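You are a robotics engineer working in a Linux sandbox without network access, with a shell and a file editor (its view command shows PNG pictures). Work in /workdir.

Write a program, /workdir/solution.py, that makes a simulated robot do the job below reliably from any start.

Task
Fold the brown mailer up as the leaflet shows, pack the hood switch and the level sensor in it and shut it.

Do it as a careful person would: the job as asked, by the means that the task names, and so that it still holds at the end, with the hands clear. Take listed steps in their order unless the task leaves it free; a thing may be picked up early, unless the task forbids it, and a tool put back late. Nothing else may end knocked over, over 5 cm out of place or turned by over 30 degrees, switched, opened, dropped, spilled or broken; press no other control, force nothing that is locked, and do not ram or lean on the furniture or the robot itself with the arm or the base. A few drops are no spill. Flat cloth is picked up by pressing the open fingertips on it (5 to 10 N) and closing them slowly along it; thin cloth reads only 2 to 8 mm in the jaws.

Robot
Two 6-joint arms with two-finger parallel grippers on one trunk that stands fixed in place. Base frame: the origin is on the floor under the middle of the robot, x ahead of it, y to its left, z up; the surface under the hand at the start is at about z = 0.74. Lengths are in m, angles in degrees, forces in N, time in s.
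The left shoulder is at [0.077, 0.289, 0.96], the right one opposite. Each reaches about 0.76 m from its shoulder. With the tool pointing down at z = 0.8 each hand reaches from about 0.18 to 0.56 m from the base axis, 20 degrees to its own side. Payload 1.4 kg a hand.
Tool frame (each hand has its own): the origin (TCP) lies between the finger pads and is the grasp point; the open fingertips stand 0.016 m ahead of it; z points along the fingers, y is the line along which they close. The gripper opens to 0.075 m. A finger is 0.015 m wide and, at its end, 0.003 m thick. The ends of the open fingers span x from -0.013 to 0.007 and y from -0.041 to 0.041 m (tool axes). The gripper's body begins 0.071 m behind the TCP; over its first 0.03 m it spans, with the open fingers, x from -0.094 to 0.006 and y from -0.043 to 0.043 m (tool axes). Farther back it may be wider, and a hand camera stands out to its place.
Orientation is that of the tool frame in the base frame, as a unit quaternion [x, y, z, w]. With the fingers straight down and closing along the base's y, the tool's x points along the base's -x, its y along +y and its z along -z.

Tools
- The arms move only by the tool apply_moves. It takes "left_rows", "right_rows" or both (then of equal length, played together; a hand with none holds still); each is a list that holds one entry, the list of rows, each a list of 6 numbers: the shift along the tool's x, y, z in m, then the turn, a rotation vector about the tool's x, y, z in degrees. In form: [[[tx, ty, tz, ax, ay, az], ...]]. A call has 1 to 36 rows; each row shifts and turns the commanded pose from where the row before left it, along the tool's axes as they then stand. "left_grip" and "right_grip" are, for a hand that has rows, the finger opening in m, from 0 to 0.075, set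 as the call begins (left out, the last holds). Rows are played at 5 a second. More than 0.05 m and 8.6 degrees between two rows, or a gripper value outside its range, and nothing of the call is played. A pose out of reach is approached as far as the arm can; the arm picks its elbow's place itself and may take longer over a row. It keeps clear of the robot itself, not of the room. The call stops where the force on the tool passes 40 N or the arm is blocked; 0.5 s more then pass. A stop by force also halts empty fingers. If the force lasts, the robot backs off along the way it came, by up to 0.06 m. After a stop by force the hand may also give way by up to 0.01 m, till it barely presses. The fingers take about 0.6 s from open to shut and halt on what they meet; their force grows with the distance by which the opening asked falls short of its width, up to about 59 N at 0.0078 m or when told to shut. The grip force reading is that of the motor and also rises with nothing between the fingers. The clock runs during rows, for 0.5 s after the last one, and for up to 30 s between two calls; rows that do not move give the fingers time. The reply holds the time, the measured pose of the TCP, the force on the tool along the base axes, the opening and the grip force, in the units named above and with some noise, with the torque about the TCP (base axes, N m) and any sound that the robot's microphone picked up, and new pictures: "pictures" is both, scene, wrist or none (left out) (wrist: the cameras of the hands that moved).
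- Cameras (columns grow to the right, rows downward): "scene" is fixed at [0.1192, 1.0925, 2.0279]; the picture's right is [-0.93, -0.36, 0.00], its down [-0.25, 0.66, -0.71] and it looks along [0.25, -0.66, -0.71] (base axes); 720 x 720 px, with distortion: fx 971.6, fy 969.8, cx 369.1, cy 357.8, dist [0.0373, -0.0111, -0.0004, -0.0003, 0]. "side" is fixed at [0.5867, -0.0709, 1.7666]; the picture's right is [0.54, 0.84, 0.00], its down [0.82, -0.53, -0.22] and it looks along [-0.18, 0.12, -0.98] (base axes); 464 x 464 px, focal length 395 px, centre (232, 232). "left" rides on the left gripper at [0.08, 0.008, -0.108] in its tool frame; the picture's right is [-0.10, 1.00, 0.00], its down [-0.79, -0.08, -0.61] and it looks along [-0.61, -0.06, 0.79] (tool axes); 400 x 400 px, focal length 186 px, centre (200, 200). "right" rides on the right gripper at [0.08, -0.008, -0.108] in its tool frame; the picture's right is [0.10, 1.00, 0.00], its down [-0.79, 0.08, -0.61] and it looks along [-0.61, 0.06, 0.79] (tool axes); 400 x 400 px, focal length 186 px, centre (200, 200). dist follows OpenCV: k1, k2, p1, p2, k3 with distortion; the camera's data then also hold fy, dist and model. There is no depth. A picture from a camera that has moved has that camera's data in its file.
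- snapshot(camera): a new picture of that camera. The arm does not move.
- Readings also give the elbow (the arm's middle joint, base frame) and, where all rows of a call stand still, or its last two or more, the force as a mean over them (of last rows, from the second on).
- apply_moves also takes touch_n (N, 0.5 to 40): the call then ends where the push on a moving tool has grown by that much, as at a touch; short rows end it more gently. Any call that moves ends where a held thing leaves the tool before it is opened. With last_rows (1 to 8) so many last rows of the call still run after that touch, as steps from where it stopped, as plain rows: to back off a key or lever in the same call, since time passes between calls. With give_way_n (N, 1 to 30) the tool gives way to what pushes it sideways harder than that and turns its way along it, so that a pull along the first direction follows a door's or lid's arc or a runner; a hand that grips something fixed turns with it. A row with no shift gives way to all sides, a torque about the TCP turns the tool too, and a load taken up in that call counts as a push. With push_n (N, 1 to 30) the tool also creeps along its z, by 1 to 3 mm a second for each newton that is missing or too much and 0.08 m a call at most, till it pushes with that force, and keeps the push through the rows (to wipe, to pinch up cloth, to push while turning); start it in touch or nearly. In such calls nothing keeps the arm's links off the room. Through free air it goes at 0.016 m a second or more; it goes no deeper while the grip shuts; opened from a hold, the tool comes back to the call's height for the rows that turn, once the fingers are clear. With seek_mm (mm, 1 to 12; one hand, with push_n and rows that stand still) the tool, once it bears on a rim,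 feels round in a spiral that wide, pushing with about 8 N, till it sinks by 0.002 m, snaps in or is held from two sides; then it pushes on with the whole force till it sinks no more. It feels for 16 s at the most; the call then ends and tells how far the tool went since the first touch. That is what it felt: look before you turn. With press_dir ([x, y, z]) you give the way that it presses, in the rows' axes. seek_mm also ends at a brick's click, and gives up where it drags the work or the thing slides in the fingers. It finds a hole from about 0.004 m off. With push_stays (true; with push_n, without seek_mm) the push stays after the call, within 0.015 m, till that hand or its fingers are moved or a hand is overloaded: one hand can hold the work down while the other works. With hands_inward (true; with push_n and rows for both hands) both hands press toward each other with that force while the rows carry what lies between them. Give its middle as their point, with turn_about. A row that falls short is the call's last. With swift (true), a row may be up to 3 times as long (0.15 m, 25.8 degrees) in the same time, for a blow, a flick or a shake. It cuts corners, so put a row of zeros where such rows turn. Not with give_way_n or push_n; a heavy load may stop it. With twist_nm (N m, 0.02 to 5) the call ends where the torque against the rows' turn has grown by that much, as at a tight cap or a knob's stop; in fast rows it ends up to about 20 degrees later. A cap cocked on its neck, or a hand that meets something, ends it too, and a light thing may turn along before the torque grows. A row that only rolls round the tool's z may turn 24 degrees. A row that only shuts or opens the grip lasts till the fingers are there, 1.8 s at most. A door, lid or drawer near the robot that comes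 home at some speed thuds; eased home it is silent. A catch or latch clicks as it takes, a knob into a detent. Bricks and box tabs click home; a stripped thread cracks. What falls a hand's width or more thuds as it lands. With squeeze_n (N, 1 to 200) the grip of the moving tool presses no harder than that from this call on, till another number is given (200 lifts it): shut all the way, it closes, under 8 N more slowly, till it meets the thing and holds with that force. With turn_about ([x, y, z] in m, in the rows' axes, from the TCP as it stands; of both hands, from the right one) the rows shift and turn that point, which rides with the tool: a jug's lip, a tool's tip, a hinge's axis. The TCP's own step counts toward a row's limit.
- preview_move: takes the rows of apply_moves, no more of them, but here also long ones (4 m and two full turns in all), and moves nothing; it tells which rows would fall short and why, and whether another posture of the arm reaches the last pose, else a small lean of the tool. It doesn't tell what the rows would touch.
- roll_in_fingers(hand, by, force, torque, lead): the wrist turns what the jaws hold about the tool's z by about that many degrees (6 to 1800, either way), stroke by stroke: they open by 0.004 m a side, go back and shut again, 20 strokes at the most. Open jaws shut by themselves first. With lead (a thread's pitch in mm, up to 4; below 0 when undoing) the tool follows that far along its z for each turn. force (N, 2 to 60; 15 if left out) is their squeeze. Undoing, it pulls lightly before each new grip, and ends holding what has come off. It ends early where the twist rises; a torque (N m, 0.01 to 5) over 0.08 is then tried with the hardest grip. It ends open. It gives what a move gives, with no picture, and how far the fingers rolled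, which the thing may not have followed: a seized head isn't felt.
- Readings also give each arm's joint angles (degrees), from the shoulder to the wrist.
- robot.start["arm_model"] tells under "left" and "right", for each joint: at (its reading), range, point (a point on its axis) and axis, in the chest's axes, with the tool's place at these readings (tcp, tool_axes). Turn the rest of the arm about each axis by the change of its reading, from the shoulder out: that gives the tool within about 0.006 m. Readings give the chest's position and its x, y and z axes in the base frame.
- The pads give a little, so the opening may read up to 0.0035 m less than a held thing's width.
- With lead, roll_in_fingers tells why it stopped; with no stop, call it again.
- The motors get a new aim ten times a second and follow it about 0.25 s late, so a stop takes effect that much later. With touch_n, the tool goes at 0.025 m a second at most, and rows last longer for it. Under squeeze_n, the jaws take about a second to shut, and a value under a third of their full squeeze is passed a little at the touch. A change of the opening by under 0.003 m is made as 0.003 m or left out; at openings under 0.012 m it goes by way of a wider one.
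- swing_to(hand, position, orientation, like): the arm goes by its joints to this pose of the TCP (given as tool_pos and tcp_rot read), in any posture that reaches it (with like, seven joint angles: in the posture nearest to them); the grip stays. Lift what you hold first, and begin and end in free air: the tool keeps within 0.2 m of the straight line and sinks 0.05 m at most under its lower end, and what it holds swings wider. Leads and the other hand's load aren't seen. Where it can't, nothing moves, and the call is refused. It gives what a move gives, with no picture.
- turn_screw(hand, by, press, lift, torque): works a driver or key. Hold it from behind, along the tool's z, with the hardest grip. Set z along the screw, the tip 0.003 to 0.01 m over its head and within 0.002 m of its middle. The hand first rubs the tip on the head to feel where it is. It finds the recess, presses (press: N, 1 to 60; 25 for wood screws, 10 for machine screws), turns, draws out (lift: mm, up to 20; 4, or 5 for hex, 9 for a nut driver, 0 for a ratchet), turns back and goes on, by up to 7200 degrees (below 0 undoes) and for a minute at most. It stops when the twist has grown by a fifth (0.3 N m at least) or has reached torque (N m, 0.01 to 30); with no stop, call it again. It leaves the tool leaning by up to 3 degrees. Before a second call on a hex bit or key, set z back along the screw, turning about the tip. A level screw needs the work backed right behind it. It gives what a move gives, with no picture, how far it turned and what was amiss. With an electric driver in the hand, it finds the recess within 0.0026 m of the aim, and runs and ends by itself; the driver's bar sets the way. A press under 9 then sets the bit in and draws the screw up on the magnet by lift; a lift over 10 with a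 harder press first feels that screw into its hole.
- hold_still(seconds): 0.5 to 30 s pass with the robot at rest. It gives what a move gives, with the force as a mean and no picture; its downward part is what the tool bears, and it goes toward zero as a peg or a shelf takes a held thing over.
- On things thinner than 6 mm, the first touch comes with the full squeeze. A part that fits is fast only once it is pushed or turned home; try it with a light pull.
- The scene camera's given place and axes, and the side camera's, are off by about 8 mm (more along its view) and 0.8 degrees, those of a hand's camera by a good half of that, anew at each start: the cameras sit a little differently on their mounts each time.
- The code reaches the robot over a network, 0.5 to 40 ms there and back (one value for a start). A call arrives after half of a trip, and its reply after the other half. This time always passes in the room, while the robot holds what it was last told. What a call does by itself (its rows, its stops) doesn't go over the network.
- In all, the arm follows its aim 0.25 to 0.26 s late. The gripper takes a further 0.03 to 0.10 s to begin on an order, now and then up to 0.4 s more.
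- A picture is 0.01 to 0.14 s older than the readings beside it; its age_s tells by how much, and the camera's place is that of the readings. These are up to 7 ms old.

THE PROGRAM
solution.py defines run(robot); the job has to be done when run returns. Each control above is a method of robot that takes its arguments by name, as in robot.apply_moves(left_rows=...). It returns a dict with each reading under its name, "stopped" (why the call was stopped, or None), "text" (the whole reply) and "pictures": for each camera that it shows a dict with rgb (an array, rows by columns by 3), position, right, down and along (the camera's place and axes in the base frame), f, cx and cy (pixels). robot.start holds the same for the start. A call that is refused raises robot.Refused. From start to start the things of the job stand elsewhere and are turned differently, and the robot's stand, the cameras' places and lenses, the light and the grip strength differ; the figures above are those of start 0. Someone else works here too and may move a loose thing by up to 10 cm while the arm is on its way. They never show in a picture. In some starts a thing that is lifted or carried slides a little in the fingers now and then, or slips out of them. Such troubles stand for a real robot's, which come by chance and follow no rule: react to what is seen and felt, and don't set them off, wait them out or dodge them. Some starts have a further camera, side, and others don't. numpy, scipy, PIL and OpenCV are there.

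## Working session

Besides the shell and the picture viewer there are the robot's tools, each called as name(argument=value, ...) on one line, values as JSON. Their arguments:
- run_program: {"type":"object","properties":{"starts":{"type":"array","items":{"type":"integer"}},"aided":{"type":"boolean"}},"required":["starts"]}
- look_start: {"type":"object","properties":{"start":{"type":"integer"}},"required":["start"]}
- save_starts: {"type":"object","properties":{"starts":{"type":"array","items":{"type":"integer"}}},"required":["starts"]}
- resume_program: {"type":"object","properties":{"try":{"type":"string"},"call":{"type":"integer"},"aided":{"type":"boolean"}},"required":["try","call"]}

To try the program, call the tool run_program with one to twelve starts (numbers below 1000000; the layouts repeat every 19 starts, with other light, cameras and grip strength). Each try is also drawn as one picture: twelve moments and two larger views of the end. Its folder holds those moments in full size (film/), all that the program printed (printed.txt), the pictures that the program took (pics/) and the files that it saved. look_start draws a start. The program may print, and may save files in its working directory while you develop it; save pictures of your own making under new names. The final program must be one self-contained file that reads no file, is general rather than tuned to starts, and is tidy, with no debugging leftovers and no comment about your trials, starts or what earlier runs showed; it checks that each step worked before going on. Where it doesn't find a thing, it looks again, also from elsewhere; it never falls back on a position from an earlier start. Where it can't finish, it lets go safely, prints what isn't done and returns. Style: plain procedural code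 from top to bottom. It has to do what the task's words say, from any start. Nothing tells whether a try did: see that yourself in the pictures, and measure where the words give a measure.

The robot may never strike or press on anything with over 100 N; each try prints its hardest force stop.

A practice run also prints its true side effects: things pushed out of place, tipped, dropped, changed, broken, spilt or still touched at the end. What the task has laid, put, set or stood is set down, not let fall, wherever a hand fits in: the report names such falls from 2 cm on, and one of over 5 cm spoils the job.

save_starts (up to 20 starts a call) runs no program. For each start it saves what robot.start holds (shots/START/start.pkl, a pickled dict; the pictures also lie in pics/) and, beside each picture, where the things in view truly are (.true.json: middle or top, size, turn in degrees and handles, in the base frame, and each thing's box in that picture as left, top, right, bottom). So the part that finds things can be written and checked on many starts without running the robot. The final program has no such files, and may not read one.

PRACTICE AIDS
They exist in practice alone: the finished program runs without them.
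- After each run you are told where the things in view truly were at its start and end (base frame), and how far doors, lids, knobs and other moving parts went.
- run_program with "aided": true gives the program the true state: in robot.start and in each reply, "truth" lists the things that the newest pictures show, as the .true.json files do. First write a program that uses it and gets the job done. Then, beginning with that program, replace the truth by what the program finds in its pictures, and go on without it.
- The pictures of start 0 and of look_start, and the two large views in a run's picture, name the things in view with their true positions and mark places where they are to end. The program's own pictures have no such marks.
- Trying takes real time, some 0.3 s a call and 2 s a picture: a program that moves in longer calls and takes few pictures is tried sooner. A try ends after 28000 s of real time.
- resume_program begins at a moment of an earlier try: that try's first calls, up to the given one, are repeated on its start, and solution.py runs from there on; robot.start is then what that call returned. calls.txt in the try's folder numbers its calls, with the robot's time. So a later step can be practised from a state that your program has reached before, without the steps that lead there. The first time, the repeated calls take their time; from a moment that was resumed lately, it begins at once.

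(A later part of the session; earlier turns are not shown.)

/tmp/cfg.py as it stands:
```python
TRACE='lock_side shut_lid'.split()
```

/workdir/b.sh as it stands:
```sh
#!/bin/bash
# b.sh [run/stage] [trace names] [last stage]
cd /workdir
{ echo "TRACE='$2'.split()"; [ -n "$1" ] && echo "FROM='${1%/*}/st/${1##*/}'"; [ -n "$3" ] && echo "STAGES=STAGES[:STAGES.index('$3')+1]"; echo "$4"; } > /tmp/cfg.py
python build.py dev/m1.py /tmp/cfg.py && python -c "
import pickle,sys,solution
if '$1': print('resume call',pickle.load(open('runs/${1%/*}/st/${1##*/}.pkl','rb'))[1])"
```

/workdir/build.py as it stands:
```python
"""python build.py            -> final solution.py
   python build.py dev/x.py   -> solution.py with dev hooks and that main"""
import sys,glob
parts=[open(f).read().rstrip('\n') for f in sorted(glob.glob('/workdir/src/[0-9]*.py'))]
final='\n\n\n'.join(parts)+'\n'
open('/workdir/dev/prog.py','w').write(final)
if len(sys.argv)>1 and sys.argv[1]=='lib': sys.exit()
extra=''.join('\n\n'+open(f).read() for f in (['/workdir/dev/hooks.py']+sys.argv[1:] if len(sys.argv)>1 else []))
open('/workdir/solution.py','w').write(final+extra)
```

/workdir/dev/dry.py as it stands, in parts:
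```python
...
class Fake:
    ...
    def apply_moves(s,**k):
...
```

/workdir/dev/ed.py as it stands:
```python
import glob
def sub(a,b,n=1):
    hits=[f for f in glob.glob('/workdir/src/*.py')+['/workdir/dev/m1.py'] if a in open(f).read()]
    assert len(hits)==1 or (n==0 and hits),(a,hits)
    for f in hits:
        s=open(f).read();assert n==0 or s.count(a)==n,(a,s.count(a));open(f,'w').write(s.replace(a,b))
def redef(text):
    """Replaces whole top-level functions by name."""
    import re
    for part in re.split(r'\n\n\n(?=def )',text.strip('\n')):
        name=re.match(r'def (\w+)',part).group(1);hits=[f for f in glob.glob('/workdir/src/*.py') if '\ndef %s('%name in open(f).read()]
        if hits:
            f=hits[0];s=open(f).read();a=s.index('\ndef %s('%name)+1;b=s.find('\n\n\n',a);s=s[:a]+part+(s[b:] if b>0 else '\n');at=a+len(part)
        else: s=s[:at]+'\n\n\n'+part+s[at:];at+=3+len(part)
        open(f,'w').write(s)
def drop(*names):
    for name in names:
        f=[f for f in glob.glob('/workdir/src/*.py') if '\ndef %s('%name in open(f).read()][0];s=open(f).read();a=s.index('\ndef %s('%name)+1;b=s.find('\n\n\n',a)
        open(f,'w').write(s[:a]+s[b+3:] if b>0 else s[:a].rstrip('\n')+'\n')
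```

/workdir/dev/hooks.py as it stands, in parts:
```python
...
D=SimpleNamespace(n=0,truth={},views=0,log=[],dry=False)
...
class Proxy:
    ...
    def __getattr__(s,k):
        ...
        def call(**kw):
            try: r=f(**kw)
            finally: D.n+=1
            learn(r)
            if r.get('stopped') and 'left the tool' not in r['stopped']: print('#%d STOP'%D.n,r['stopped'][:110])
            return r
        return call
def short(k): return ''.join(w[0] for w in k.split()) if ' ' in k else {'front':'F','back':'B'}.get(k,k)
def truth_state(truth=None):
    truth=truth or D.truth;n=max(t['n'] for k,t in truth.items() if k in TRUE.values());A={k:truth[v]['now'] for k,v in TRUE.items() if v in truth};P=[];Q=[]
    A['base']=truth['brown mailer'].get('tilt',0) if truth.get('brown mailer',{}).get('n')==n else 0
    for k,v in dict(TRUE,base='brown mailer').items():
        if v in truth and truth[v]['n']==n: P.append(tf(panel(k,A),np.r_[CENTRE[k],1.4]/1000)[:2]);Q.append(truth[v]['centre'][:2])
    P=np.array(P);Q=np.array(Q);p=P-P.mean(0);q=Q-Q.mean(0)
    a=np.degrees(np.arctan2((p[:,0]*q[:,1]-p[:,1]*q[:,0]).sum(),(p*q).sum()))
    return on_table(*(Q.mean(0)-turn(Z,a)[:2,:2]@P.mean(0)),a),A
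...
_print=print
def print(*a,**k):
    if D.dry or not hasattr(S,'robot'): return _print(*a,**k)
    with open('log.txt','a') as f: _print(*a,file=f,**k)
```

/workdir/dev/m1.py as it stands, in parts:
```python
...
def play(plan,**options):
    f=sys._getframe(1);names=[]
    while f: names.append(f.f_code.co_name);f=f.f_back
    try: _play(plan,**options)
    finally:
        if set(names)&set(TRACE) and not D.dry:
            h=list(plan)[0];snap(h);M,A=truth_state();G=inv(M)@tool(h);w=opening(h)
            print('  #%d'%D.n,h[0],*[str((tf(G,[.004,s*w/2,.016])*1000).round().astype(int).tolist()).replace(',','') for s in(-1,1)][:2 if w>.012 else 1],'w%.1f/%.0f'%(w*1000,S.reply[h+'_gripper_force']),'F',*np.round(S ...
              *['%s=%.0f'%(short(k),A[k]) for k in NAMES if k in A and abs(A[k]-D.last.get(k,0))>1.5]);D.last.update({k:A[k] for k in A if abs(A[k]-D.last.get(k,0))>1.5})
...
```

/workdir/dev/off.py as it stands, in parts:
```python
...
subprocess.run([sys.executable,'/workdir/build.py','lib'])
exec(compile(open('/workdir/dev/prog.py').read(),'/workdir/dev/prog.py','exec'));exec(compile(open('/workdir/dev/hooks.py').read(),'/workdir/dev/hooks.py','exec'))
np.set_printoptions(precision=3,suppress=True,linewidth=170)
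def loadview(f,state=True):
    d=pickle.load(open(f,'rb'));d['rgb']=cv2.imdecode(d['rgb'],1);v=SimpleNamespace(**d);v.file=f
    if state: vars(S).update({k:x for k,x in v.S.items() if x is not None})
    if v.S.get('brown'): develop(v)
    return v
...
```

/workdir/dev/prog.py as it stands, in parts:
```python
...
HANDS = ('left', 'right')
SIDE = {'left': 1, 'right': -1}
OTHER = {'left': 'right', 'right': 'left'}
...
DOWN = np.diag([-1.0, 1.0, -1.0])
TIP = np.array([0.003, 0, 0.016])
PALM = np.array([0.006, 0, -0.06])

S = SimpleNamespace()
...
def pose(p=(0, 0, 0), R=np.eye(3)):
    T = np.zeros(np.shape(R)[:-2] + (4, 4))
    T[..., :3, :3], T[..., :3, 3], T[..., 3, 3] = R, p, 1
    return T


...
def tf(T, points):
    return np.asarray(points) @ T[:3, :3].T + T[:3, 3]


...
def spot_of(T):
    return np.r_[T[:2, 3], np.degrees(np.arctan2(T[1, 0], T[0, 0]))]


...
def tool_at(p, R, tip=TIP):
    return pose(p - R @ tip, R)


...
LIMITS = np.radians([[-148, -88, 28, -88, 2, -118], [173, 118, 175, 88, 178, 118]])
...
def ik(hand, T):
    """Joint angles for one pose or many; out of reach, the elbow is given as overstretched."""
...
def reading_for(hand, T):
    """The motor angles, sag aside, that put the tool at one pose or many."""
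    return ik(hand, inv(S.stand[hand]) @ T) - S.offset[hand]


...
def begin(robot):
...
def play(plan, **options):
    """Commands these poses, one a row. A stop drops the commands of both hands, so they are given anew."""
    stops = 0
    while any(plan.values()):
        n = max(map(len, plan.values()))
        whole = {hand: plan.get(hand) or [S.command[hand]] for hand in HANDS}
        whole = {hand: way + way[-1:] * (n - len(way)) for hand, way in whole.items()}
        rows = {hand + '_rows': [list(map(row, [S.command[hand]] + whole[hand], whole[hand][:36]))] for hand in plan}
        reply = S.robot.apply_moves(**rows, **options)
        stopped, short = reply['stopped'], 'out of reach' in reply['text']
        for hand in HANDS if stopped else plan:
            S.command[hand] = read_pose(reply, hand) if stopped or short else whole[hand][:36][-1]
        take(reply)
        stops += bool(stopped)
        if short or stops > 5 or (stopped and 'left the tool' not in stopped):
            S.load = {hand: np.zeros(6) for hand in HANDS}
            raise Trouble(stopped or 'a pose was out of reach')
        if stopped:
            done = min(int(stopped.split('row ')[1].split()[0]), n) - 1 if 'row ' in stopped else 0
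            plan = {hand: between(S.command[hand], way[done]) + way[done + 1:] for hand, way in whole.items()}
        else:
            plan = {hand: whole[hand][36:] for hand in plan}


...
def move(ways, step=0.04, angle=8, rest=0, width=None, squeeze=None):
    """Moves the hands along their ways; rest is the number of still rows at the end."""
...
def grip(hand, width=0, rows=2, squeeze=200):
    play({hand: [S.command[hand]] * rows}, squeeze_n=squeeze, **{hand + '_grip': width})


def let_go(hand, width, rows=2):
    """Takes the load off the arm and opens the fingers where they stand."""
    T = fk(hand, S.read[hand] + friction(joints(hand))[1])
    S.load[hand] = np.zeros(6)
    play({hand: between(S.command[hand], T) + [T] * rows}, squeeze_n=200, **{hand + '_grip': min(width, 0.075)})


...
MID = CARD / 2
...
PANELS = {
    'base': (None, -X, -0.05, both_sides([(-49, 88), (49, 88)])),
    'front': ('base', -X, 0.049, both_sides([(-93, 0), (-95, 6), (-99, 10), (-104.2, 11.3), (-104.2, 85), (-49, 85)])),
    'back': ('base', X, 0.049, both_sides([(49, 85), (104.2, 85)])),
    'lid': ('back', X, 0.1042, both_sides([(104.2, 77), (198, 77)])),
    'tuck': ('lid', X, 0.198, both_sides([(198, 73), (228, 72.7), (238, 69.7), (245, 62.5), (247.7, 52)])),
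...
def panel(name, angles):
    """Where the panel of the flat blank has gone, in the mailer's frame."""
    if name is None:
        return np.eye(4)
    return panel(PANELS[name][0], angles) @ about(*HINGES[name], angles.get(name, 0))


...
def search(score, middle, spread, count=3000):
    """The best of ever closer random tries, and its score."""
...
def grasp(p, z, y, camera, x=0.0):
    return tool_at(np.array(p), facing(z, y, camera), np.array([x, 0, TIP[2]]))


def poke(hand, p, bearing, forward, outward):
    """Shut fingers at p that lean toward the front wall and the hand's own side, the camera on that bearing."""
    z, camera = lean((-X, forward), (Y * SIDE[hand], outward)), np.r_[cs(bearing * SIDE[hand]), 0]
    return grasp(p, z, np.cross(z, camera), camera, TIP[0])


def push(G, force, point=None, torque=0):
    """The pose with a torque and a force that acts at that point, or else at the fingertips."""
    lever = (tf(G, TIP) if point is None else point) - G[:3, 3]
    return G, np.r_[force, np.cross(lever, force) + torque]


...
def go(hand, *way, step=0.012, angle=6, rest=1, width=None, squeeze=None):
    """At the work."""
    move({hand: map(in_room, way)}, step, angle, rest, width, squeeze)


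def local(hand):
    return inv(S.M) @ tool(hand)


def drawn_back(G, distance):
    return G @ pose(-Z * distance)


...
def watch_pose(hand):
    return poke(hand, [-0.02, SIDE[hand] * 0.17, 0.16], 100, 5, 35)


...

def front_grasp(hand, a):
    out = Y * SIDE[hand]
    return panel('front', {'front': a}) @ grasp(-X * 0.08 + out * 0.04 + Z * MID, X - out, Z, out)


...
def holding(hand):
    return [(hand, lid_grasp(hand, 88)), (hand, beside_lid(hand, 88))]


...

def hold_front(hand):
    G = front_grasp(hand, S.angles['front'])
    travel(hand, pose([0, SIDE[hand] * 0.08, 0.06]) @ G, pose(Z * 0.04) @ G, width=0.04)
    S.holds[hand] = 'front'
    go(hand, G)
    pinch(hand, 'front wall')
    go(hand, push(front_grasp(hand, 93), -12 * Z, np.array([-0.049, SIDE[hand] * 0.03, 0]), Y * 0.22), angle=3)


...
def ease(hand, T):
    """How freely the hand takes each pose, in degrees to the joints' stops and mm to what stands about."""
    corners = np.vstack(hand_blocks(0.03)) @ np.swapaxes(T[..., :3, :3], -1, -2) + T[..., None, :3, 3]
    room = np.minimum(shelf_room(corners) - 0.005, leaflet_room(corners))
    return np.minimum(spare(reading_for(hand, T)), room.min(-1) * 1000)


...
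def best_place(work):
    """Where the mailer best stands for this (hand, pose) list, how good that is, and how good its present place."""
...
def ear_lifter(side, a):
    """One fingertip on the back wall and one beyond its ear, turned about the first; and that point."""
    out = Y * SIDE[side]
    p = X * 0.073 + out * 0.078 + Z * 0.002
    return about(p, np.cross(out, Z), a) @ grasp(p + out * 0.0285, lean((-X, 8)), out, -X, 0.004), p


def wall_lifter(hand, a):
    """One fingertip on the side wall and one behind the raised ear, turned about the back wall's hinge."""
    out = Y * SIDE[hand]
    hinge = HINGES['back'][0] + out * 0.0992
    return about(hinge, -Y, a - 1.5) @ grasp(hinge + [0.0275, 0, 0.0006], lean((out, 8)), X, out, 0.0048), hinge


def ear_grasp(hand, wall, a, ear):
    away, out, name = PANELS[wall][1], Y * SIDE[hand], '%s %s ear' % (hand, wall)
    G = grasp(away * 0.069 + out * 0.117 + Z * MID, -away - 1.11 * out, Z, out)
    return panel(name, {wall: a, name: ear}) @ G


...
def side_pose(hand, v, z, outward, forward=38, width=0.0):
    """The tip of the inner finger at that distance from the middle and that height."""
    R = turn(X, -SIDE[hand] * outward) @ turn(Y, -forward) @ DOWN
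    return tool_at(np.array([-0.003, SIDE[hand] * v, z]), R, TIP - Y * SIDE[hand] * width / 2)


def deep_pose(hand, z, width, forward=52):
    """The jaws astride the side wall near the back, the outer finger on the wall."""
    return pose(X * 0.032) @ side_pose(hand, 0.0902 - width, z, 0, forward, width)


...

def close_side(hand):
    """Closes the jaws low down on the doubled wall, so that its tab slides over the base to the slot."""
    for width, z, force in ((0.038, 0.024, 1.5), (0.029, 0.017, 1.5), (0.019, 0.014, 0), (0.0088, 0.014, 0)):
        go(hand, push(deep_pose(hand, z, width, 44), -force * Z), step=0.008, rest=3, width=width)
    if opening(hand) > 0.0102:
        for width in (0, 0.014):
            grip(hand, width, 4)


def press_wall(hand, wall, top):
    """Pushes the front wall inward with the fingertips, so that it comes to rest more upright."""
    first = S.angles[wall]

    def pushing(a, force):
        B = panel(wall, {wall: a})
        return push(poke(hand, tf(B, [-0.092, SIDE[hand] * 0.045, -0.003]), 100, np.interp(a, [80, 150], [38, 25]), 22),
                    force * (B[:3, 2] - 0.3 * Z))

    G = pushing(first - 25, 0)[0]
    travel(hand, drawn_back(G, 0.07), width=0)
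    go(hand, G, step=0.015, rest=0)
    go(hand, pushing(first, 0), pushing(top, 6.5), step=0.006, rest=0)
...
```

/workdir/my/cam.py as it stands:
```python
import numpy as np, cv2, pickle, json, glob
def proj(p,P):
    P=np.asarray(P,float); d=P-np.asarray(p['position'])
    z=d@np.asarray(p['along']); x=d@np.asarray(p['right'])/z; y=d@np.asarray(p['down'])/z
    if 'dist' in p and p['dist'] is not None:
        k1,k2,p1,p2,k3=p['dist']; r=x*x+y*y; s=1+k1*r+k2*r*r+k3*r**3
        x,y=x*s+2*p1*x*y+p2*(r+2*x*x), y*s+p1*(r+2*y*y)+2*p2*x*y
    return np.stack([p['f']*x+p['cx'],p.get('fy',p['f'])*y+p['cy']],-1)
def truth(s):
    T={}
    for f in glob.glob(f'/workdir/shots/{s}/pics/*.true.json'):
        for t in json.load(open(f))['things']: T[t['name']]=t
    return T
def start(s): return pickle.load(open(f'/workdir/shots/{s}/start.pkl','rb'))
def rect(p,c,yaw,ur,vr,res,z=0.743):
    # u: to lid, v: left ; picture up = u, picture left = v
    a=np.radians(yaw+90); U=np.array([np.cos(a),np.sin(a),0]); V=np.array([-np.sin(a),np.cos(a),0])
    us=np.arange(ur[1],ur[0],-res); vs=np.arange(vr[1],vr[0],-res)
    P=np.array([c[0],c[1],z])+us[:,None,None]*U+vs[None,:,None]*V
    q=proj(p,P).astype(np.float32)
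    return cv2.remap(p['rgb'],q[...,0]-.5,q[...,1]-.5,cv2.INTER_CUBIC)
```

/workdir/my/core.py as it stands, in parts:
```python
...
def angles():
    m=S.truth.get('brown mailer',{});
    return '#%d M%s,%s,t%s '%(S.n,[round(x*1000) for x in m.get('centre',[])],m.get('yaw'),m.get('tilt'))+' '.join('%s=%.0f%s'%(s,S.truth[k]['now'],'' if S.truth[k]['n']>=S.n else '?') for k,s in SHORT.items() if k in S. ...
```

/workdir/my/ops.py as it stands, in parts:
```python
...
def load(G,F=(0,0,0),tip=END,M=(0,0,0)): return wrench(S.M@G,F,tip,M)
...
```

```bash
cd /workdir && for n in 32 36 39 43 54; do echo == $n; cat runs/091_start$n/log.txt | cut -c1-170; done
```

```text
== 32
#9 6s survey 0.00 [340 -37 -3] e[-1 -5 0.0]
hood switch [  0.376   0.479 -38.064] [0.384, 0.483, 0.748] -38.0
level sensor [ 0.358 -0.487 26.058] [0.36, -0.475, 0.748] -154.0
#42 59s  0.98 [339 -53 0] e[-1 -4 0.0]
#57 72s cal left 0.00 [339 -53 0] e[-1 -5 -0.1]
#69 98s lbe 0.98 [339 -58 0] e[-0 -5 -0.1] lbe=13/13
#81 121s B,lbe 0.93 [336 -56 -2] e[0 -4 0.1] B=22/22
#93 149s B,lbe,lw 0.89 [329 -49 -11] e[0 -4 0.1] B=81/82 lbe=-3/-3 lw=-30/-31 rbe=-12/-12
#101 159s  0.83 [340 -123 -13] e[1 -6 -0.0] B=90/90
#104 162s base 0.83 [343 -122 -12] e[0 -5 0.0] base=20/20 B=74/74 lid=4/4 rbe=-8/-8
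#117 193s F,lfe 0.83 [343 -124 -12] e[1 -7 -0.1] base=0/-1 F=86/87 B=89/88 lid=-0/-1 lfe=-10/-11 rfe=-12/-12
#122 200s  0.78 [411 -33 -10] e[0 -6 -0.1] B=85/83 lid=4/5
#130 222s lfe 0.81 [410 -32 -9] e[0 -6 -0.1] F=80/81 lfe=86/86 lbe=-7/-6
#138 244s lbe 0.82 [411 -32 -10] e[0 -7 -0.2] lbe=97/97
#144 250s B 0.86 [411 -32 -10] e[0 -5 -0.1] lid=1/2
#152 260s  0.84 [426 44 5] e[-1 -3 0.0] lw=-3/-3
#160 282s rfe 0.86 [425 45 4] e[-1 -2 -0.0] rfe=94/94
#168 304s rbe 0.85 [426 45 5] e[-0 -2 -0.0] rbe=97/92
#176 322s F 0.84 [426 45 5] e[-1 -3 -0.0] F=87/88
#182 332s  0.60 [421 49 6] e[-1 -4 -0.1] B=93/93 lid=-3/-3 ro=8/6 rt=4/5 ri=4/4
  #192 r [19 -96 12] w8.4/54 F 6 2 0  lid=-1 rfe=90 rbe=90 ro=90 rt=71 ri=109
  #194 r [19 -96 9] w8.4/54 F -9 -5 25 
  #196 r [21 -97 12] w8.4/54 F -9 -6 8 
  #198 r [23 -96 14] [24 -83 14] w13.6/1 F 0 1 -6  rt=69 ri=105
  #200 r [20 -99 3] [20 -86 3] w13.6/0 F -3 -1 27  rt=71
  #202 r [25 -97 11] [25 -83 11] w13.6/1 F -6 -3 8 
  #204 r [25 -97 13] w8.8/28 F 7 6 -8  rt=68 ri=112
  #206 r [16 -100 0] w8.8/28 F 3 1 29 
  #208 r [24 -95 12] w8.8/28 F 1 0 10 
  #210 r [24 -96 14] [24 -83 14] w13.6/0 F -1 1 -8  ri=106
  #212 r [18 -101 0] [18 -88 -1] w13.6/1 F -5 -3 29  lw=-2 rt=71 ri=104
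  #214 r [26 -97 12] [26 -83 12] w14.0/1 F -6 -2 7 
  #216 r [27 -101 13] [27 -75 13] w25.9/0 F 0 0 -1  rt=69 ri=97
  #218 r [3 -100 77] [3 -74 78] w25.9/0 F -1 1 -3  ro=52 rt=42 ri=66
#221 385s  0.55 [421 48 7] e[-7 -6 -0.5] F=87/94 ro=52/90 ri=66/90
TROUBLE side1 side
== 36
#9 6s survey 0.00 [246 59 10] e[-1 -1 0.1]
hood switch [  0.377   0.477 -75.915] [0.383, 0.474, 0.748] -76.0
level sensor [ 0.341 -0.481 68.525] [0.337, -0.473, 0.748] -110.0
#43 66s  0.98 [310 -61 -4] e[-0 -1 0.2]
#50 76s  0.99 [314 -75 -4] e[0 -1 0.1]
TROUBLE lay a pose was out of reach
== 39
#9 6s survey 0.00 [371 -105 -11] e[-1 -2 0.1]
hood switch [  0.425   0.453 -59.446] [0.431, 0.451, 0.748] -60.0
level sensor [  0.377  -0.495 -95.661] [0.373, -0.487, 0.748] -95.0
#32 50s  0.95 [337 -63 -2] e[-0 -1 0.1]
#47 62s cal left 0.00 [337 -63 -2] e[-1 -0 -0.1]
#59 88s lbe 0.97 [337 -66 -2] e[-0 -1 0.0] lbe=13/13
#71 110s B,lbe 0.96 [333 -64 -4] e[0 -1 0.0] B=22/22
TROUBLE back the left hand cannot reach a pose
== 43
#9 7s survey 0.00 [377 68 4] e[-1 -1 -0.0]
hood switch [  0.471   0.479 -72.498] [0.477, 0.477, 0.748] -72.0
level sensor [   0.395   -0.48  -100.   ] [0.387, -0.472, 0.748] -102.0
#41 61s  0.98 [336 73 5] e[-0 -0 -0.1]
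#53 72s cal right 0.00 [336 73 5] e[-1 -2 0.1]
#65 98s rbe 0.98 [334 80 6] e[1 -1 0.1] rbe=14/14
#77 122s B,rbe 0.59 [320 77 2] e[0 -2 -0.0] B=-0/23 rbe=7/6
TROUBLE back the right hand did not get hold of the back ear
== 54
#9 6s survey 0.00 [260 23 -11] e[2 -6 -0.1]
hood switch [  0.372   0.481 -38.396] [0.376, 0.486, 0.748] -38.0
level sensor [ 0.377 -0.48  50.912] [0.376, -0.465, 0.748] -129.0
#42 63s  0.98 [313 76 5] e[-0 -9 -0.1]
TROUBLE lay a pose was out of reach
```

```bash
cd /workdir && ls /tmp/S*.pkl | tr '\n' ' '; ls runs/091_start32; grep -n "for width in (0, 0.014)" solution.py runs/091_start32/*.py; grep -A8 " F 0\.\|ro=8\|lo=8\|lo=7\|lo=9" runs/090_start19/log.txt | cut -c1-150 | head -30; du -sh runs; df -h . | tail -1
```

```text
/tmp/S19.pkl /tmp/S20.pkl /tmp/S21.pkl /tmp/S22.pkl /tmp/S23.pkl /tmp/S24.pkl /tmp/S25.pkl /tmp/S26.pkl /tmp/S27.pkl /tmp/S28.pkl /tmp/S29.pkl /tmp/S30.pkl /tmp/S31.pkl /tmp/S32.pkl /tmp/S33.pkl /tmp/S34.pkl /tmp/S35.pkl /tmp/S36.pkl /tmp/S37.pkl calls.txt
film
film.png
log.txt
looks.pkl
pics
printed.txt
solution.py
st
v
solution.py:1334:        for width in (0, 0.014):
runs/091_start32/solution.py:1334:        for width in (0, 0.014):
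873M	runs
/dev/vda        252G  2.4G   79G   3% /grep: runs/090_start19/log.txt: No such file or directory
```

```bash
cd /workdir && ./b.sh "" "lock_side" && time python dev/dry.py 1 2 6 9 16 17 2>&1 | grep -v "^hood\|^level" | cut -c1-400
```

```text
start 1
TROUBLE wing2 the left hand did not get hold of the side wall
493s lay:drag[19, 52, 26, 224, 165] lay:views_of[32, 77, 32, 268, 243]
start 2
TROUBLE aside the hood switch could not be picked up
40s aside:rake[0, 127, 502, 668, 121]
start 6
TROUBLE wing2 the right hand did not get hold of the side wall
505s lay:drag[18, 80, 28, 222, 179] back:pinch_ear[0, 112, 164, 519, 219]
start 9
TROUBLE aside the hood switch could not be picked up
41s
start 16
TROUBLE wing2 the right hand did not get hold of the side wall
507s lay:drag[25, 48, 30, 227, 124] ears1:fold_ear[16, 27, 92, 441, 3]
start 17
TROUBLE wing2 the left hand did not get hold of the side wall
513s aside:park[2, 103, 172, 329, 137] lay:drag[17, 37, 34, 227, 123] ears1:fold_ear[19, 23, 99, 446, -4]
real	0m32.894s
user	0m31.281s
sys	0m1.779s
```

```bash
cd /workdir && sed -n '183,200p' runs/091_start32/calls.txt | cut -c1-220; diff <(sed -n '/^def close_side/,/^def press_wall/p;/^def lock_side/,/^def fold_side/p' runs/091_start32/solution.py) <(sed -n '/^def close_side/,/^def press_wall/p;/^def lock_side/,/^def fold_side/p' solution.py); grep -B1 -A3 click runs/090_start19/printed.txt | cut -c1-150 | head -20
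```

```text
183 334.7 s apply_moves
184 336.4 s apply_moves
185 339.2 s apply_moves
186 341.4 s apply_moves
187 342.8 s apply_moves
188 344.1 s apply_moves
189 345.8 s apply_moves
190 347.0 s apply_moves
191 348.8 s apply_moves
192 348.8 s snapshot
193 352.2 s apply_moves
194 352.2 s snapshot
195 354.4 s apply_moves
196 354.4 s snapshot
197 356.5 s apply_moves
198 356.5 s snapshot
199 359.9 s apply_moves
200 360.0 s snapshot
  #203 r [18 -91 12] w9.0/12 F -2 1 -2  ri=110
  #205 r [9 -90 -1] w9.4/14 F -6 -3 29 click rt=81 ri=99
  #207 r [17 -91 10] w9.4/14 F -8 -4 10 
  #209 r [17 -100 10] [18 -74 10] w26.3/0 F -1 0 0  ri=97
  #211 r [-4 -94 75] [-4 -68 75] w26.3/0 F -2 0 -5 
--
  #247 l [16 83 9] w9.4/7 F -10 4 8 
  #249 l [24 80 19] [24 94 19] w14.3/0 F 0 -1 -5 click lt=81 li=98
  #251 l [16 83 2] [16 98 3] w14.3/0 F -3 0 26  lt=90 li=90
  #253 l [23 79 12] [22 93 11] w14.4/1 F -2 -1 9 
  #255 l [24 73 12] [23 100 12] w26.4/0 F 0 0 -1 
```

```bash
cd /workdir && PYTHONPATH=dev python - <<'E'
from ed import *
redef('''
def close_side(hand):
    """Closes the jaws low down on the doubled wall, so that its tab slides over the base to the slot."""
    for width, z, force in ((0.038, 0.024, 1.5), (0.029, 0.017, 1.5), (0.019, 0.014, 0), (0.003, 0.014, 0)):
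        go(hand, push(deep_pose(hand, z, max(width, 0.009), 44), -force * Z), step=0.008, rest=3, width=width)


def lock_side(hand, clicks):
    """The jaws loosely keep the tab over its slot while the palm presses on the wall's top until the tab clicks."""
    G = deep_pose(hand, 0.013, 0.0095)
    go(hand, pose(Z * 0.006) @ G, step=0.004, rest=4, width=0.014)
    for width, force in ((0.0088, 18), (0.0096, 22), (0.008, 25), (0.0104, 27)):
        grip(hand, width, 4)
        go(hand, G, push(G, -force * Z, tf(G, PALM)), step=0.003, rest=4)
        go(hand, local(hand))
        go(hand, pose(Z * 0.006) @ G, step=0.004, rest=4, width=0.014)
        if S.clicks > clicks:
            break
    let_go(hand, 0.026)
    go(hand, side_pose(hand, 0.086, 0.07, 0), step=0.02, rest=0)
''')
sub("PALM = np.array([0.006, 0, -0.06])","PALM = np.array([0.006, 0, -0.08])")
drop('front_grasp','hold_front')
sub("""'w%.1f/%.0f'%(w*1000""","""'L%.0f'%np.degrees(np.arccos(-G[2,2])),'w%.1f/%.0f'%(w*1000""")
E
./b.sh 091_start32/side1 "lock_side close_side roll_side" side2
```

```text
resume call 168
```

resume_program(try="091_start32", call=168, aided=true)

```text
start 32: the program ran to its end; ended at 445 s after 114 calls; force stops 0; side effects: none; picture: runs/092_start32/film.png
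truly, at the start (base frame, m): brown mailer middle [0.34, -0.037, 0.741], turned -93.0 degrees; hood switch middle [0.396, 0.359, 0.748], turned -58.0 degrees; brown mailer inside top [0.344, -0.037, 0.743], turned -93.0 degrees; level sensor middle [0.442, -0.24, 0.748], turned -94.0 degrees; brown mailer right wall top middle [0.332, -0.184, 0.741], turned to -0.0 degrees (shut 90.0, open 0.0); brown mailer right outer wall middle [0.334, -0.153, 0.741], turned to -0.0 degrees (shut 90.0, open 0.0); brown mailer right inner wall middle [0.331, -0.214, 0.741], turned to -0.0 degrees (shut 90.0, open 0.0); brown mailer right back ear middle [0.409, -0.147, 0.741], turned to 0.0 degrees (shut 90.0, open 0.0); brown mailer right front ear middle [0.259, -0.139, 0.741], turned to -0.0 degrees (shut 90.0, open 0.0); brown mailer right lid wing middle [0.486, -0.142, 0.741], turned to 0.0 degrees (shut 90.0, open 0.0); brown mailer back wall middle [0.417, -0.041, 0.741], turned to -0.0 degrees (shut 90.0, open 0.0); brown mailer front wall middle [0.264, -0.033, 0.741], turned to 0.0 degrees (shut 90.0, open 0.0); brown mailer left inner wall middle [0.349, 0.139, 0.741], turned to -0.0 degrees (shut 90.0, open 0.0); brown mailer left wall top middle [0.348, 0.11, 0.741], turned to -0.0 degrees (shut 90.0, open 0.0); brown mailer left front ear middle [0.271, 0.073, 0.741], turned to -0.0 degrees (shut 90.0, open 0.0); brown mailer left outer wall middle [0.346, 0.079, 0.741], turned to -0.0 degrees (shut 90.0, open 0.0)
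truly, at the end (base frame, m): brown mailer middle [0.408, -0.026, 0.741], turned -99.0 degrees; hood switch middle [0.384, 0.483, 0.748], turned -38.0 degrees; brown mailer inside top [0.412, -0.027, 0.743], turned -99.0 degrees; level sensor middle [0.36, -0.475, 0.748], turned -154.0 degrees; brown mailer left lid wing middle [0.473, 0.061, 0.844], turned to -12.1 degrees (shut 90.0, open 0.0); brown mailer right lid wing middle [0.438, -0.129, 0.844], turned to -0.7 degrees (shut 90.0, open 0.0); brown mailer left wall top middle [0.422, 0.058, 0.797], turned to 90.3 degrees (shut 90.0, open 0.0); brown mailer right wall top middle [0.395, -0.11, 0.797], turned to 90.4 degrees (shut 90.0, open 0.0); brown mailer left outer wall middle [0.422, 0.061, 0.769], turned to 89.5 degrees (shut 90.0, open 0.0); brown mailer left front ear middle [0.394, 0.062, 0.768], turned to 89.4 degrees (shut 90.0, open 0.0); brown mailer right outer wall middle [0.394, -0.114, 0.769], turned to 89.5 degrees (shut 90.0, open 0.0); brown mailer right front ear middle [0.367, -0.106, 0.768], turned to 89.4 degrees (shut 90.0, open 0.0); brown mailer left inner wall middle [0.421, 0.054, 0.77], turned to 89.0 degrees (shut 90.0, open 0.0); brown mailer right inner wall middle [0.395, -0.107, 0.77], turned to 88.8 degrees (shut 90.0, open 0.0); brown mailer left back ear middle [0.449, 0.054, 0.767], turned to 89.4 degrees (shut 90.0, open 0.0); brown mailer right back ear middle [0.422, -0.115, 0.767], turned to 89.4 degrees (shut 90.0, open 0.0)
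truly, parts that move: brown mailer right wall top turns from 90 (shut) to 0 (open) degrees: -0 at the start, -0 to 98.6 on the way, 90.4 at the end; brown mailer right outer wall turns from 90 (shut) to 0 (open) degrees: -0 at the start, -0 to 90.5 on the way, 89.5 at the end; brown mailer right inner wall turns from 90 (shut) to 0 (open) degrees: -0 at the start, -0 to 101 on the way, 88.8 at the end; brown mailer right back ear turns from 90 (shut) to 0 (open) degrees: 0 at the start, -29.2 to 172 on the way, 89.4 at the end; brown mailer right front ear turns from 90 (shut) to 0 (open) degrees: -0 at the start, -28.5 to 166.1 on the way, 89.4 at the end; brown mailer right lid wing turns from 90 (shut) to 0 (open) degrees: 0 at the start, -4 to 0.1 on the way, -0.7 at the end; brown mailer back wall turns from 90 (shut) to 0 (open) degrees: -0 at the start, -0 to 147.3 on the way, 91.2 at the end; brown mailer front wall turns from 90 (shut) to 0 (open) degrees: 0 at the start, 0 to 92.9 on the way, 89.4 at the end
#282 445s  0.83 [408 -26 -9] e[-0 -4 -0.0]
```

```bash
cd /workdir && cat $(ls -d runs/* | tail -1)/log.txt | cut -c1-150
```

```text
#176 322s F 0.84 [426 45 5] e[-1 -3 -0.1] F=87/88 B=85/83 lid=4/3 lfe=86/85 lbe=97/97 lw=-4/-4 rfe=94/94 rbe=97/97
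#182 332s  0.59 [420 49 6] e[-2 -5 -0.0] B=93/93 lid=-3/-3 ro=8/6 rt=4/5 ri=4/4
  #184 r [-8 -155 67] L57 w0.0/37 F 6 -3 -4  ro=44 rt=7 ri=6
  #186 r [-5 -135 66] [-6 -91 93] L47 w51.8/0 F -1 -2 -5  rw=-4 ro=88 rt=10 ri=8
  #188 r [-4 -107 41] [-5 -56 42] L39 w51.8/1 F 0 0 7  lid=-1 rw=-1 rt=86 ri=34
  #190 r [18 -97 18] [18 -59 17] L42 w38.1/1 F -8 -3 5  rfe=91 rbe=93 rt=98 ri=47
  #192 r [23 -96 14] [23 -68 14] L44 w28.3/1 F -2 2 6  ro=90 ri=58
  #195 r [22 -98 13] [23 -79 13] L44 w18.9/0 F -2 0 4  B=91 rbe=89 rt=79 ri=100
  #197 r [23 -96 13] L44 w8.8/29 F 7 5 0 click rfe=89
  #199 r [21 -97 17] [22 -83 17] L52 w14.0/0 F 7 3 -6 
  #201 r [21 -96 17] L52 w9.5/8 F 5 4 0  rt=81
  #203 r [21 -97 7] L52 w9.5/9 F -7 -4 19  rt=90 ri=90
  #205 r [23 -96 10] L52 w9.5/8 F -8 -5 6 
  #207 r [22 -97 17] [22 -83 17] L52 w14.3/0 F 0 0 -6 
  #209 r [22 -104 16] [22 -78 16] L52 w26.2/0 F -1 0 0 
  #211 r [-10 -104 70] [-9 -77 70] L38 w26.2/0 F -1 1 -5 
#214 364s  0.55 [422 49 7] e[-1 -6 0.6]
#220 370s B 0.82 [422 49 7] e[-1 -6 -0.0] lw=-12/-13
#228 382s  0.76 [411 -30 -8] e[1 -9 -0.0]
#234 392s  0.63 [409 -25 -9] e[-2 -4 -0.3] lo=8/7 lt=5/4 li=4/4
  #236 l [-11 146 62] L55 w0.0/40 F 6 2 -5  lo=42 lt=7 li=6
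  #238 l [-11 81 88] [-10 126 62] L46 w51.4/0 F 0 2 -6  lfe=90 lo=90
  #240 l [-16 49 31] [-15 100 31] L36 w51.8/1 F 0 0 6  lt=99 li=34
  #242 l [10 49 7] [10 87 8] L40 w37.8/1 F -7 3 3  lbe=95 li=51
  #244 l [11 59 6] [11 87 7] L41 w28.3/2 F 3 -5 -2  lbe=91 lt=97 li=63
  #247 l [13 69 6] [13 87 7] L42 w17.5/2 F 3 -5 -2  lt=74 li=97
  #249 l [13 78 6] L42 w8.8/19 F 1 -4 -2  lt=69 li=111
  #251 l [26 74 19] [25 88 19] L52 w14.0/0 F 1 0 4  li=107
  #254 l [26 77 19] L52 w8.4/54 F 1 1 4  li=110
  #256 l [24 76 15] L53 w8.8/54 F -10 4 28 
  #258 l [27 78 19] L53 w8.8/54 F -8 4 10 
  #260 l [26 73 18] [26 86 18] L52 w13.6/1 F -2 1 -7  lt=72 li=102
  #262 l [26 76 18] [26 89 18] L52 w12.9/0 F -1 0 -6  lt=70 li=107
  #265 l [21 77 5] L51 w9.8/1 F -1 1 23 click lt=91 li=90
  #267 l [26 76 10] L53 w9.8/1 F -1 1 4 
  #269 l [25 75 17] [25 89 17] L51 w13.6/0 F 5 -3 -5 
  #271 l [25 70 17] [25 95 17] L51 w25.5/0 F 1 0 -1 
  #273 l [1 66 75] [1 91 74] L40 w25.5/0 F -1 0 -5 
#276 439s  0.61 [408 -26 -9] e[-1 -5 -0.7]
#282 445s  0.83 [408 -26 -9] e[-0 -4 -0.0]
```

```bash
cd /workdir && PYTHONPATH=dev python - <<'E'
from ed import *
sub("""        reply = S.robot.apply_moves(**rows, **options)
""","""        reply, options = S.robot.apply_moves(**rows, **options), {}
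""")
sub("((0.0088, 18), (0.0096, 22), (0.008, 25), (0.0104, 27))","((0.0092, 18), (0.0098, 22), (0.0086, 24), (0.0104, 26), (0.008, 27))")
E
cat > /tmp/t.py <<'E'
exec(open('/workdir/dev/off.py').read())
for n in (39,40,44,47,32):
    d,_,_=pickle.load(open(f'/workdir/runs/091_start{n}/st/back.pkl','rb'));vars(S).update(d)
    L=pickle.load(open(f'/workdir/runs/091_start{n}/looks.pkl','rb'));k=[l for l in L if 'back' in l[2]][0][0][-1]
    v=loadview(f'/workdir/runs/091_start{n}/v/{k:04d}.pkl');S.M,A=truth_state(v.truth);S.angles.update(A);h=S.hand
    ear=S.angles[h+' back ear'];G=ear_grasp(h,'back',42,ear)
    print(n,h,spot_of(S.M),np.degrees(S.offset[h]).round(0))
    for T in (watch_pose(h),pose(Z*.04)@drawn_back(G,.07),drawn_back(G,.045),G,ear_grasp(h,'back',95,0),ear_grasp(h,'back',151,-30)): print('   ',np.degrees(reading_for(h,S.M@T)).round(0))
E
python /tmp/t.py
```

```text
39 left [ 0.333 -0.064 -3.915] [ 0.  0. -0. -2.  1.  1.]
    [ 25.   4. 118.  42.  58. -54.]
    [ 12.  75.  30. 102.  39. -60.]
    [ 15.  73.  45.  86.  38. -56.]
    [ 19.  71.  56.  73.  36. -50.]
    [ 23.  35. 120.   3.  46. -63.]
    [  35.   33.  148.  -45.   69. -104.]
40 left [ 0.369 -0.082 -4.493] [-0.  1. -0.  1. -2.  1.]
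    [ 26.  11. 110.  40.  62. -54.]
    [ 15.  83.  -3. 125.  41. -61.]
    [ 17.  89.   4. 109.  40. -57.]
    [ 21.  91.  13.  93.  38. -51.]
    [ 25.  40. 110.   4.  49. -63.]
    [  35.   35.  140.  -41.   72. -104.]
44 right [0.353 0.091 7.077] [-0.  0. -0.  2. -1.  0.]
    [ 28.  10. 111.  39.  61. -53.]
    [ 17.  83.   1. 119.  40. -58.]
    [ 19.  88.   9. 103.  40. -55.]
    [ 23.  82.  33.  81.  38. -49.]
    [ 27.  39. 112.   3.  48. -63.]
    [  37.   35.  141.  -43.   70. -104.]
47 left [ 0.36  -0.081 -6.962] [-0.  1. -0. -0. -0. -2.]
    [ 25.  13. 108.  43.  58. -54.]
    [ 15.  83.  -4. 126.  40. -55.]
    [ 17.  88.   4. 111.  39. -52.]
    [ 21.  91.  12.  95.  38. -46.]
    [ 25.  41. 108.   9.  46. -63.]
    [  34.   36.  139.  -39.   67. -103.]
32 left [ 0.336 -0.056 -1.724] [-0.  0. -0.  0. -2.  1.]
    [ 26.   0. 122.  38.  62. -52.]
    [ 12.  65.  49.  90.  41. -59.]
    [ 14.  66.  59.  76.  41. -55.]
    [ 19.  65.  67.  64.  39. -48.]
    [ 24.  32. 125.  -3.  50. -61.]
    [  36.   32.  151.  -50.   74. -102.]
```

```bash
cd /workdir && PYTHONPATH=dev python - <<'E'
from ed import *
redef('''
def spare(q):
    """Degrees that are left to the nearest joint stop; those of a stretching elbow are soon used up."""
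    return np.degrees(np.minimum((q - LIMITS[0]) * [1, 1, 0.45, 1, 1, 1], LIMITS[1] - q).min(-1))
''')
E
cat > /tmp/t.py <<'E'
exec(open('/workdir/dev/off.py').read())
def ear_grasp(hand, wall, a, ear):
    away, out, name = PANELS[wall][1], Y * SIDE[hand], '%s %s ear' % (hand, wall)
    G = grasp(away * 0.069 + out * 0.117 + Z * MID, -away - K * out, Z, out)
    return panel(name, {wall: a, name: ear}) @ G
def back_work(hand):
    G=ear_grasp(hand,'back',42,E0)
    return ([(OTHER[hand], ear_lifter(hand, a)[0]) for a in (0, 36)]
            + [(hand, wall_lifter(hand, a)[0]) for a in (0, 48)] + holding(OTHER[hand])
            + [(hand,pose(Z*.03)@drawn_back(G,.05))]+[(hand, ear_grasp(hand, 'back', a, ear)) for a, ear in ((42, E0), (95, 0), (155, -30))])
for n,st in ((40,'back'),(36,'lay')):
    d,_,_=pickle.load(open(f'/workdir/runs/091_start{n}/st/{st}.pkl','rb'));vars(S).update(d);h='left'
    for K in (1.11,1.3,1.5):
      for E0 in (18,26):
        T,g,_=best_place(back_work(h));print(n,K,E0,spot_of(T),round(g,1),[int(ease(a,T@G)) for a,G in back_work(h)])
E
python /tmp/t.py
```

```text
40 1.11 18 [ 0.36  -0.093  2.431] 9.9 [13, 29, 16, 38, 24, 14, 15, 19, 42, 22]
40 1.11 26 [ 0.358 -0.096  0.601] 10.5 [14, 30, 15, 38, 24, 15, 17, 20, 41, 20]
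40 1.3 18 [ 0.357 -0.097  0.527] 10.5 [14, 30, 15, 38, 24, 15, 18, 21, 42, 18]
40 1.3 26 [ 0.357 -0.097 -0.032] 10.8 [14, 30, 14, 38, 24, 16, 21, 23, 41, 17]
40 1.5 18 [ 0.357 -0.097  0.642] 10.6 [14, 30, 15, 38, 24, 15, 22, 24, 42, 16]
40 1.5 26 [ 0.357 -0.098  0.283] 10.6 [14, 31, 14, 38, 24, 15, 25, 26, 42, 16]
36 1.11 18 [ 0.312 -0.082 -4.187] 14.0 [19, 36, 22, 29, 24, 23, 17, 21, 44, 19]
36 1.11 26 [ 0.31  -0.083 -4.714] 14.9 [19, 36, 22, 29, 24, 23, 21, 24, 44, 18]
36 1.3 18 [ 0.309 -0.082 -2.194] 15.1 [19, 36, 24, 26, 24, 20, 24, 27, 42, 19]
36 1.3 26 [ 0.309 -0.081 -2.207] 15.2 [19, 36, 24, 25, 24, 20, 28, 30, 42, 19]
36 1.5 18 [ 0.299 -0.079 -1.817] 14.9 [20, 37, 25, 22, 24, 20, 29, 30, 38, 18]
36 1.5 26 [ 0.299 -0.079 -1.817] 15.0 [20, 37, 25, 22, 24, 20, 33, 34, 38, 18]
```

```bash
cd /workdir && python - <<'E'
s=open('dev/hooks.py').read()
s=s.replace("            return r\n","            if 'out of reach' in r['text']: print('#%d SHORT'%D.n,[l[:260] for l in r['text'].split('\\n') if 'out of reach' in l],r['left_joint angles'],r['right_joint angles'])\n            return r\n")
open('dev/hooks.py','w').write(s)
E
cat > /tmp/t.py <<'E'
exec(open('/workdir/dev/off.py').read())
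for n in (36,54):
    fs=sorted(glob.glob(f'/workdir/runs/091_start{n}/v/*.pkl'));print([f[-8:-4] for f in fs[-10:]]);v=loadview(fs[-1])
    for u, w, z, *angles in ((0.02, 0.16, 0.11, 110, 0, 10), (0, 0.17, 0.14, 90, 0, 38), (-0.04, 0.14, 0.1, 135, 28, 38),(-0.06, 0.13, 0.13, 180, 28, 5), (-0.02, 0.12, 0.11, 210, 10, 35)):
        Ts=[S.M @ poke(hand, [u, SIDE[hand] * w, z], *angles) for hand in HANDS]
        print(*[(np.degrees(reading_for(h,T)).round(0),int(ease(h,T)),tf(T,[.1,0,-.11])) for h,T in zip(HANDS,Ts)])
E
python /tmp/t.py; tail -3 runs/091_start36/calls.txt; sed -n 1,60p my/design.py | grep -n "def " 
```

```text
['0027', '0035', '0042', '0043', '0049', '0050', '0052', '0053', '0055', '0056']
55 81.0 s snapshot
56 81.1 s snapshot
57 83.6 s apply_moves
4:def mirror(P): return [(u,-v) for u,v in P[::-1]]
5:def whole(P): return P+mirror(P)
16:def cloud(P):
24:def hand_dist(P,w):
32:def clear(G,w,A,skip=()):
35:def hands_clear(G1,w1,G2,w2):
38:def arms():
40:def scan(h,path,xs,ys,yaws):
51:def report(name,path):Traceback (most recent call last):
  File "/tmp/t.py", line 6, in <module>
    print(*[(np.degrees(reading_for(h,T)).round(0),int(ease(h,T)),tf(T,[.1,0,-.11])) for h,T in zip(HANDS,Ts)])
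                                                       ~~~~^^^^^
  File "/workdir/dev/prog.py", line 1004, in ease
    room = np.minimum(shelf_room(corners) - 0.005, leaflet_room(corners))
                                                   ~~~~~~~~~~~~^^^^^^^^^
  File "/workdir/dev/prog.py", line 763, in leaflet_room
    u, v, z = np.moveaxis(tf(inv(S.leaflet), points), -1, 0)
                                 ^^^^^^^^^
AttributeError: 'types.SimpleNamespace' object has no attribute 'leaflet'
```

```bash
cd /workdir && sed -i "s|    fs=sorted|    vars(S).update(pickle.load(open(f'/workdir/runs/091_start{n}/st/lay.pkl','rb'))[0]);fs=sorted|" /tmp/t.py && python /tmp/t.py; grep -n "shelf" my/design.py my/*.py | head -5 | cut -c1-260
```

```text
['0027', '0035', '0042', '0043', '0049', '0050', '0052', '0053', '0055', '0056']
(array([ 37.,  25.,  99.,  49.,  80., -35.]), 32, array([0.318, 0.196, 0.958])) (array([ 15.,  10., 120.,  48.,  80., -49.]), 39, array([ 0.284, -0.346,  0.958]))
(array([ 26.,   5., 122.,  35.,  54., -62.]), 42, array([0.334, 0.247, 0.92 ])) (array([ -5.,  -1., 128.,  55.,  52., -89.]), 28, array([ 0.294, -0.399,  0.92 ]))
(array([ 39.,  -5., 150.,  -7.,  75.,  -0.]), 2, array([0.183, 0.187, 0.867])) (array([  3., -24., 160.,  14.,  58., -24.]), -4, array([ 0.152, -0.321,  0.867]))
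(array([ 55.,  -1., 129.,  29., 107.,  49.]), 45, array([0.118, 0.072, 0.936])) (array([ 30., -28., 149.,  34., 101.,  34.]), 25, array([ 0.102, -0.199,  0.936]))
(array([ 27.,  11., 132.,  12.,  61.,  57.]), 42, array([0.199, 0.083, 0.965])) (array([ -4.,   3., 140.,  28.,  55.,  31.]), 34, array([ 0.18 , -0.219,  0.965]))
['0022', '0025', '0027', '0035', '0041', '0042', '0044', '0045', '0047', '0048']
(array([ 15.,  10., 121.,  48.,  83., -51.]), 39, array([0.277, 0.345, 0.958])) (array([ 36.,  29.,  95.,  55.,  79., -33.]), 30, array([ 0.322, -0.196,  0.958]))
(array([ -4.,  -2., 130.,  55.,  55., -90.]), 27, array([0.286, 0.399, 0.92 ])) (array([ 25.,  10., 117.,  41.,  53., -61.]), 40, array([ 0.339, -0.247,  0.92 ]))
(array([  4., -25., 161.,  13.,  62., -25.]), -4, array([0.145, 0.317, 0.867])) (array([ 36.,  -1., 147.,  -3.,  71.,   1.]), 5, array([ 0.187, -0.19 ,  0.867]))
(array([ 31., -27., 149.,  35., 104.,  34.]), 25, array([0.098, 0.194, 0.936])) (array([ 52.,   1., 128.,  31., 104.,  50.]), 44, array([ 0.12 , -0.077,  0.936]))
(array([ -4.,   2., 142.,  28.,  58.,  30.]), 33, array([0.175, 0.216, 0.965])) (array([ 26.,  15., 128.,  18.,  59.,  58.]), 44, array([ 0.2  , -0.086,  0.965]))
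my/design.py:41:    """path: (G,w) in the mailer frame; prints joint margin (shelf clearance where it is small)."""
my/box.py:28:        if len(Q): L=S.arm[h]['lim'];print(h,'margins',np.degrees(np.minimum(Q-L[:,0],L[:,1]-Q).min(0)).round(),'shelf',round(min(shelf(T,w) for k,T,w in S.cmds if k==h)*1000))
my/box.py:105:    """Joint margin (degrees), clearance over the table and from the shelf (mm)."""
my/box.py:107:    P=tf(T,hand_points(w));shelf=np.maximum(P[:,0]-.165,np.maximum(P[:,2]-.86,.79-P[:,2])).min()
my/box.py:108:    return np.array([m,(P[:,2].min()-.74)*1000,shelf*1000]),q
```

```bash
cd /workdir && cat > dev/x1.py <<'E'
def run(robot):
    import re
    begin(Proxy(robot));move({'left':[pose([.3,.5,1.0],DOWN)]});h='right';first=True
    R=poke(h,[0,0,0],180,28,5)[:3,:3];C=np.array([.1,0,-.11])
    move({h:[tool_at(np.array([.26,-.2,.97]),R,C)]})
    for z in (.89,.936,1.0):
        out=[]
        for y in (0,-.07,-.14,-.2,-.26,-.32,-.4):
            way=[tool_at(np.array([x,y,z]),R,C) for x in np.arange(.22,.0,-.01)]
            r=S.robot._r.preview_move(right_rows=[list(map(row,[S.command[h]]+way,way))])
            t=r['text']
            if first and y==-.2: _print(t[:400]);first=False
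            m=re.search(r'[Rr]ows? (\d+)',t);k=int(m.group(1)) if m else 0
            out.append('%.2f:%.2f(%d)'%(y,.23-.01*k,spare(ik(h,way[min(k,len(way))-1]))))
        _print(z,*out)
E
python build.py dev/x1.py
```

```text
(no output)
```

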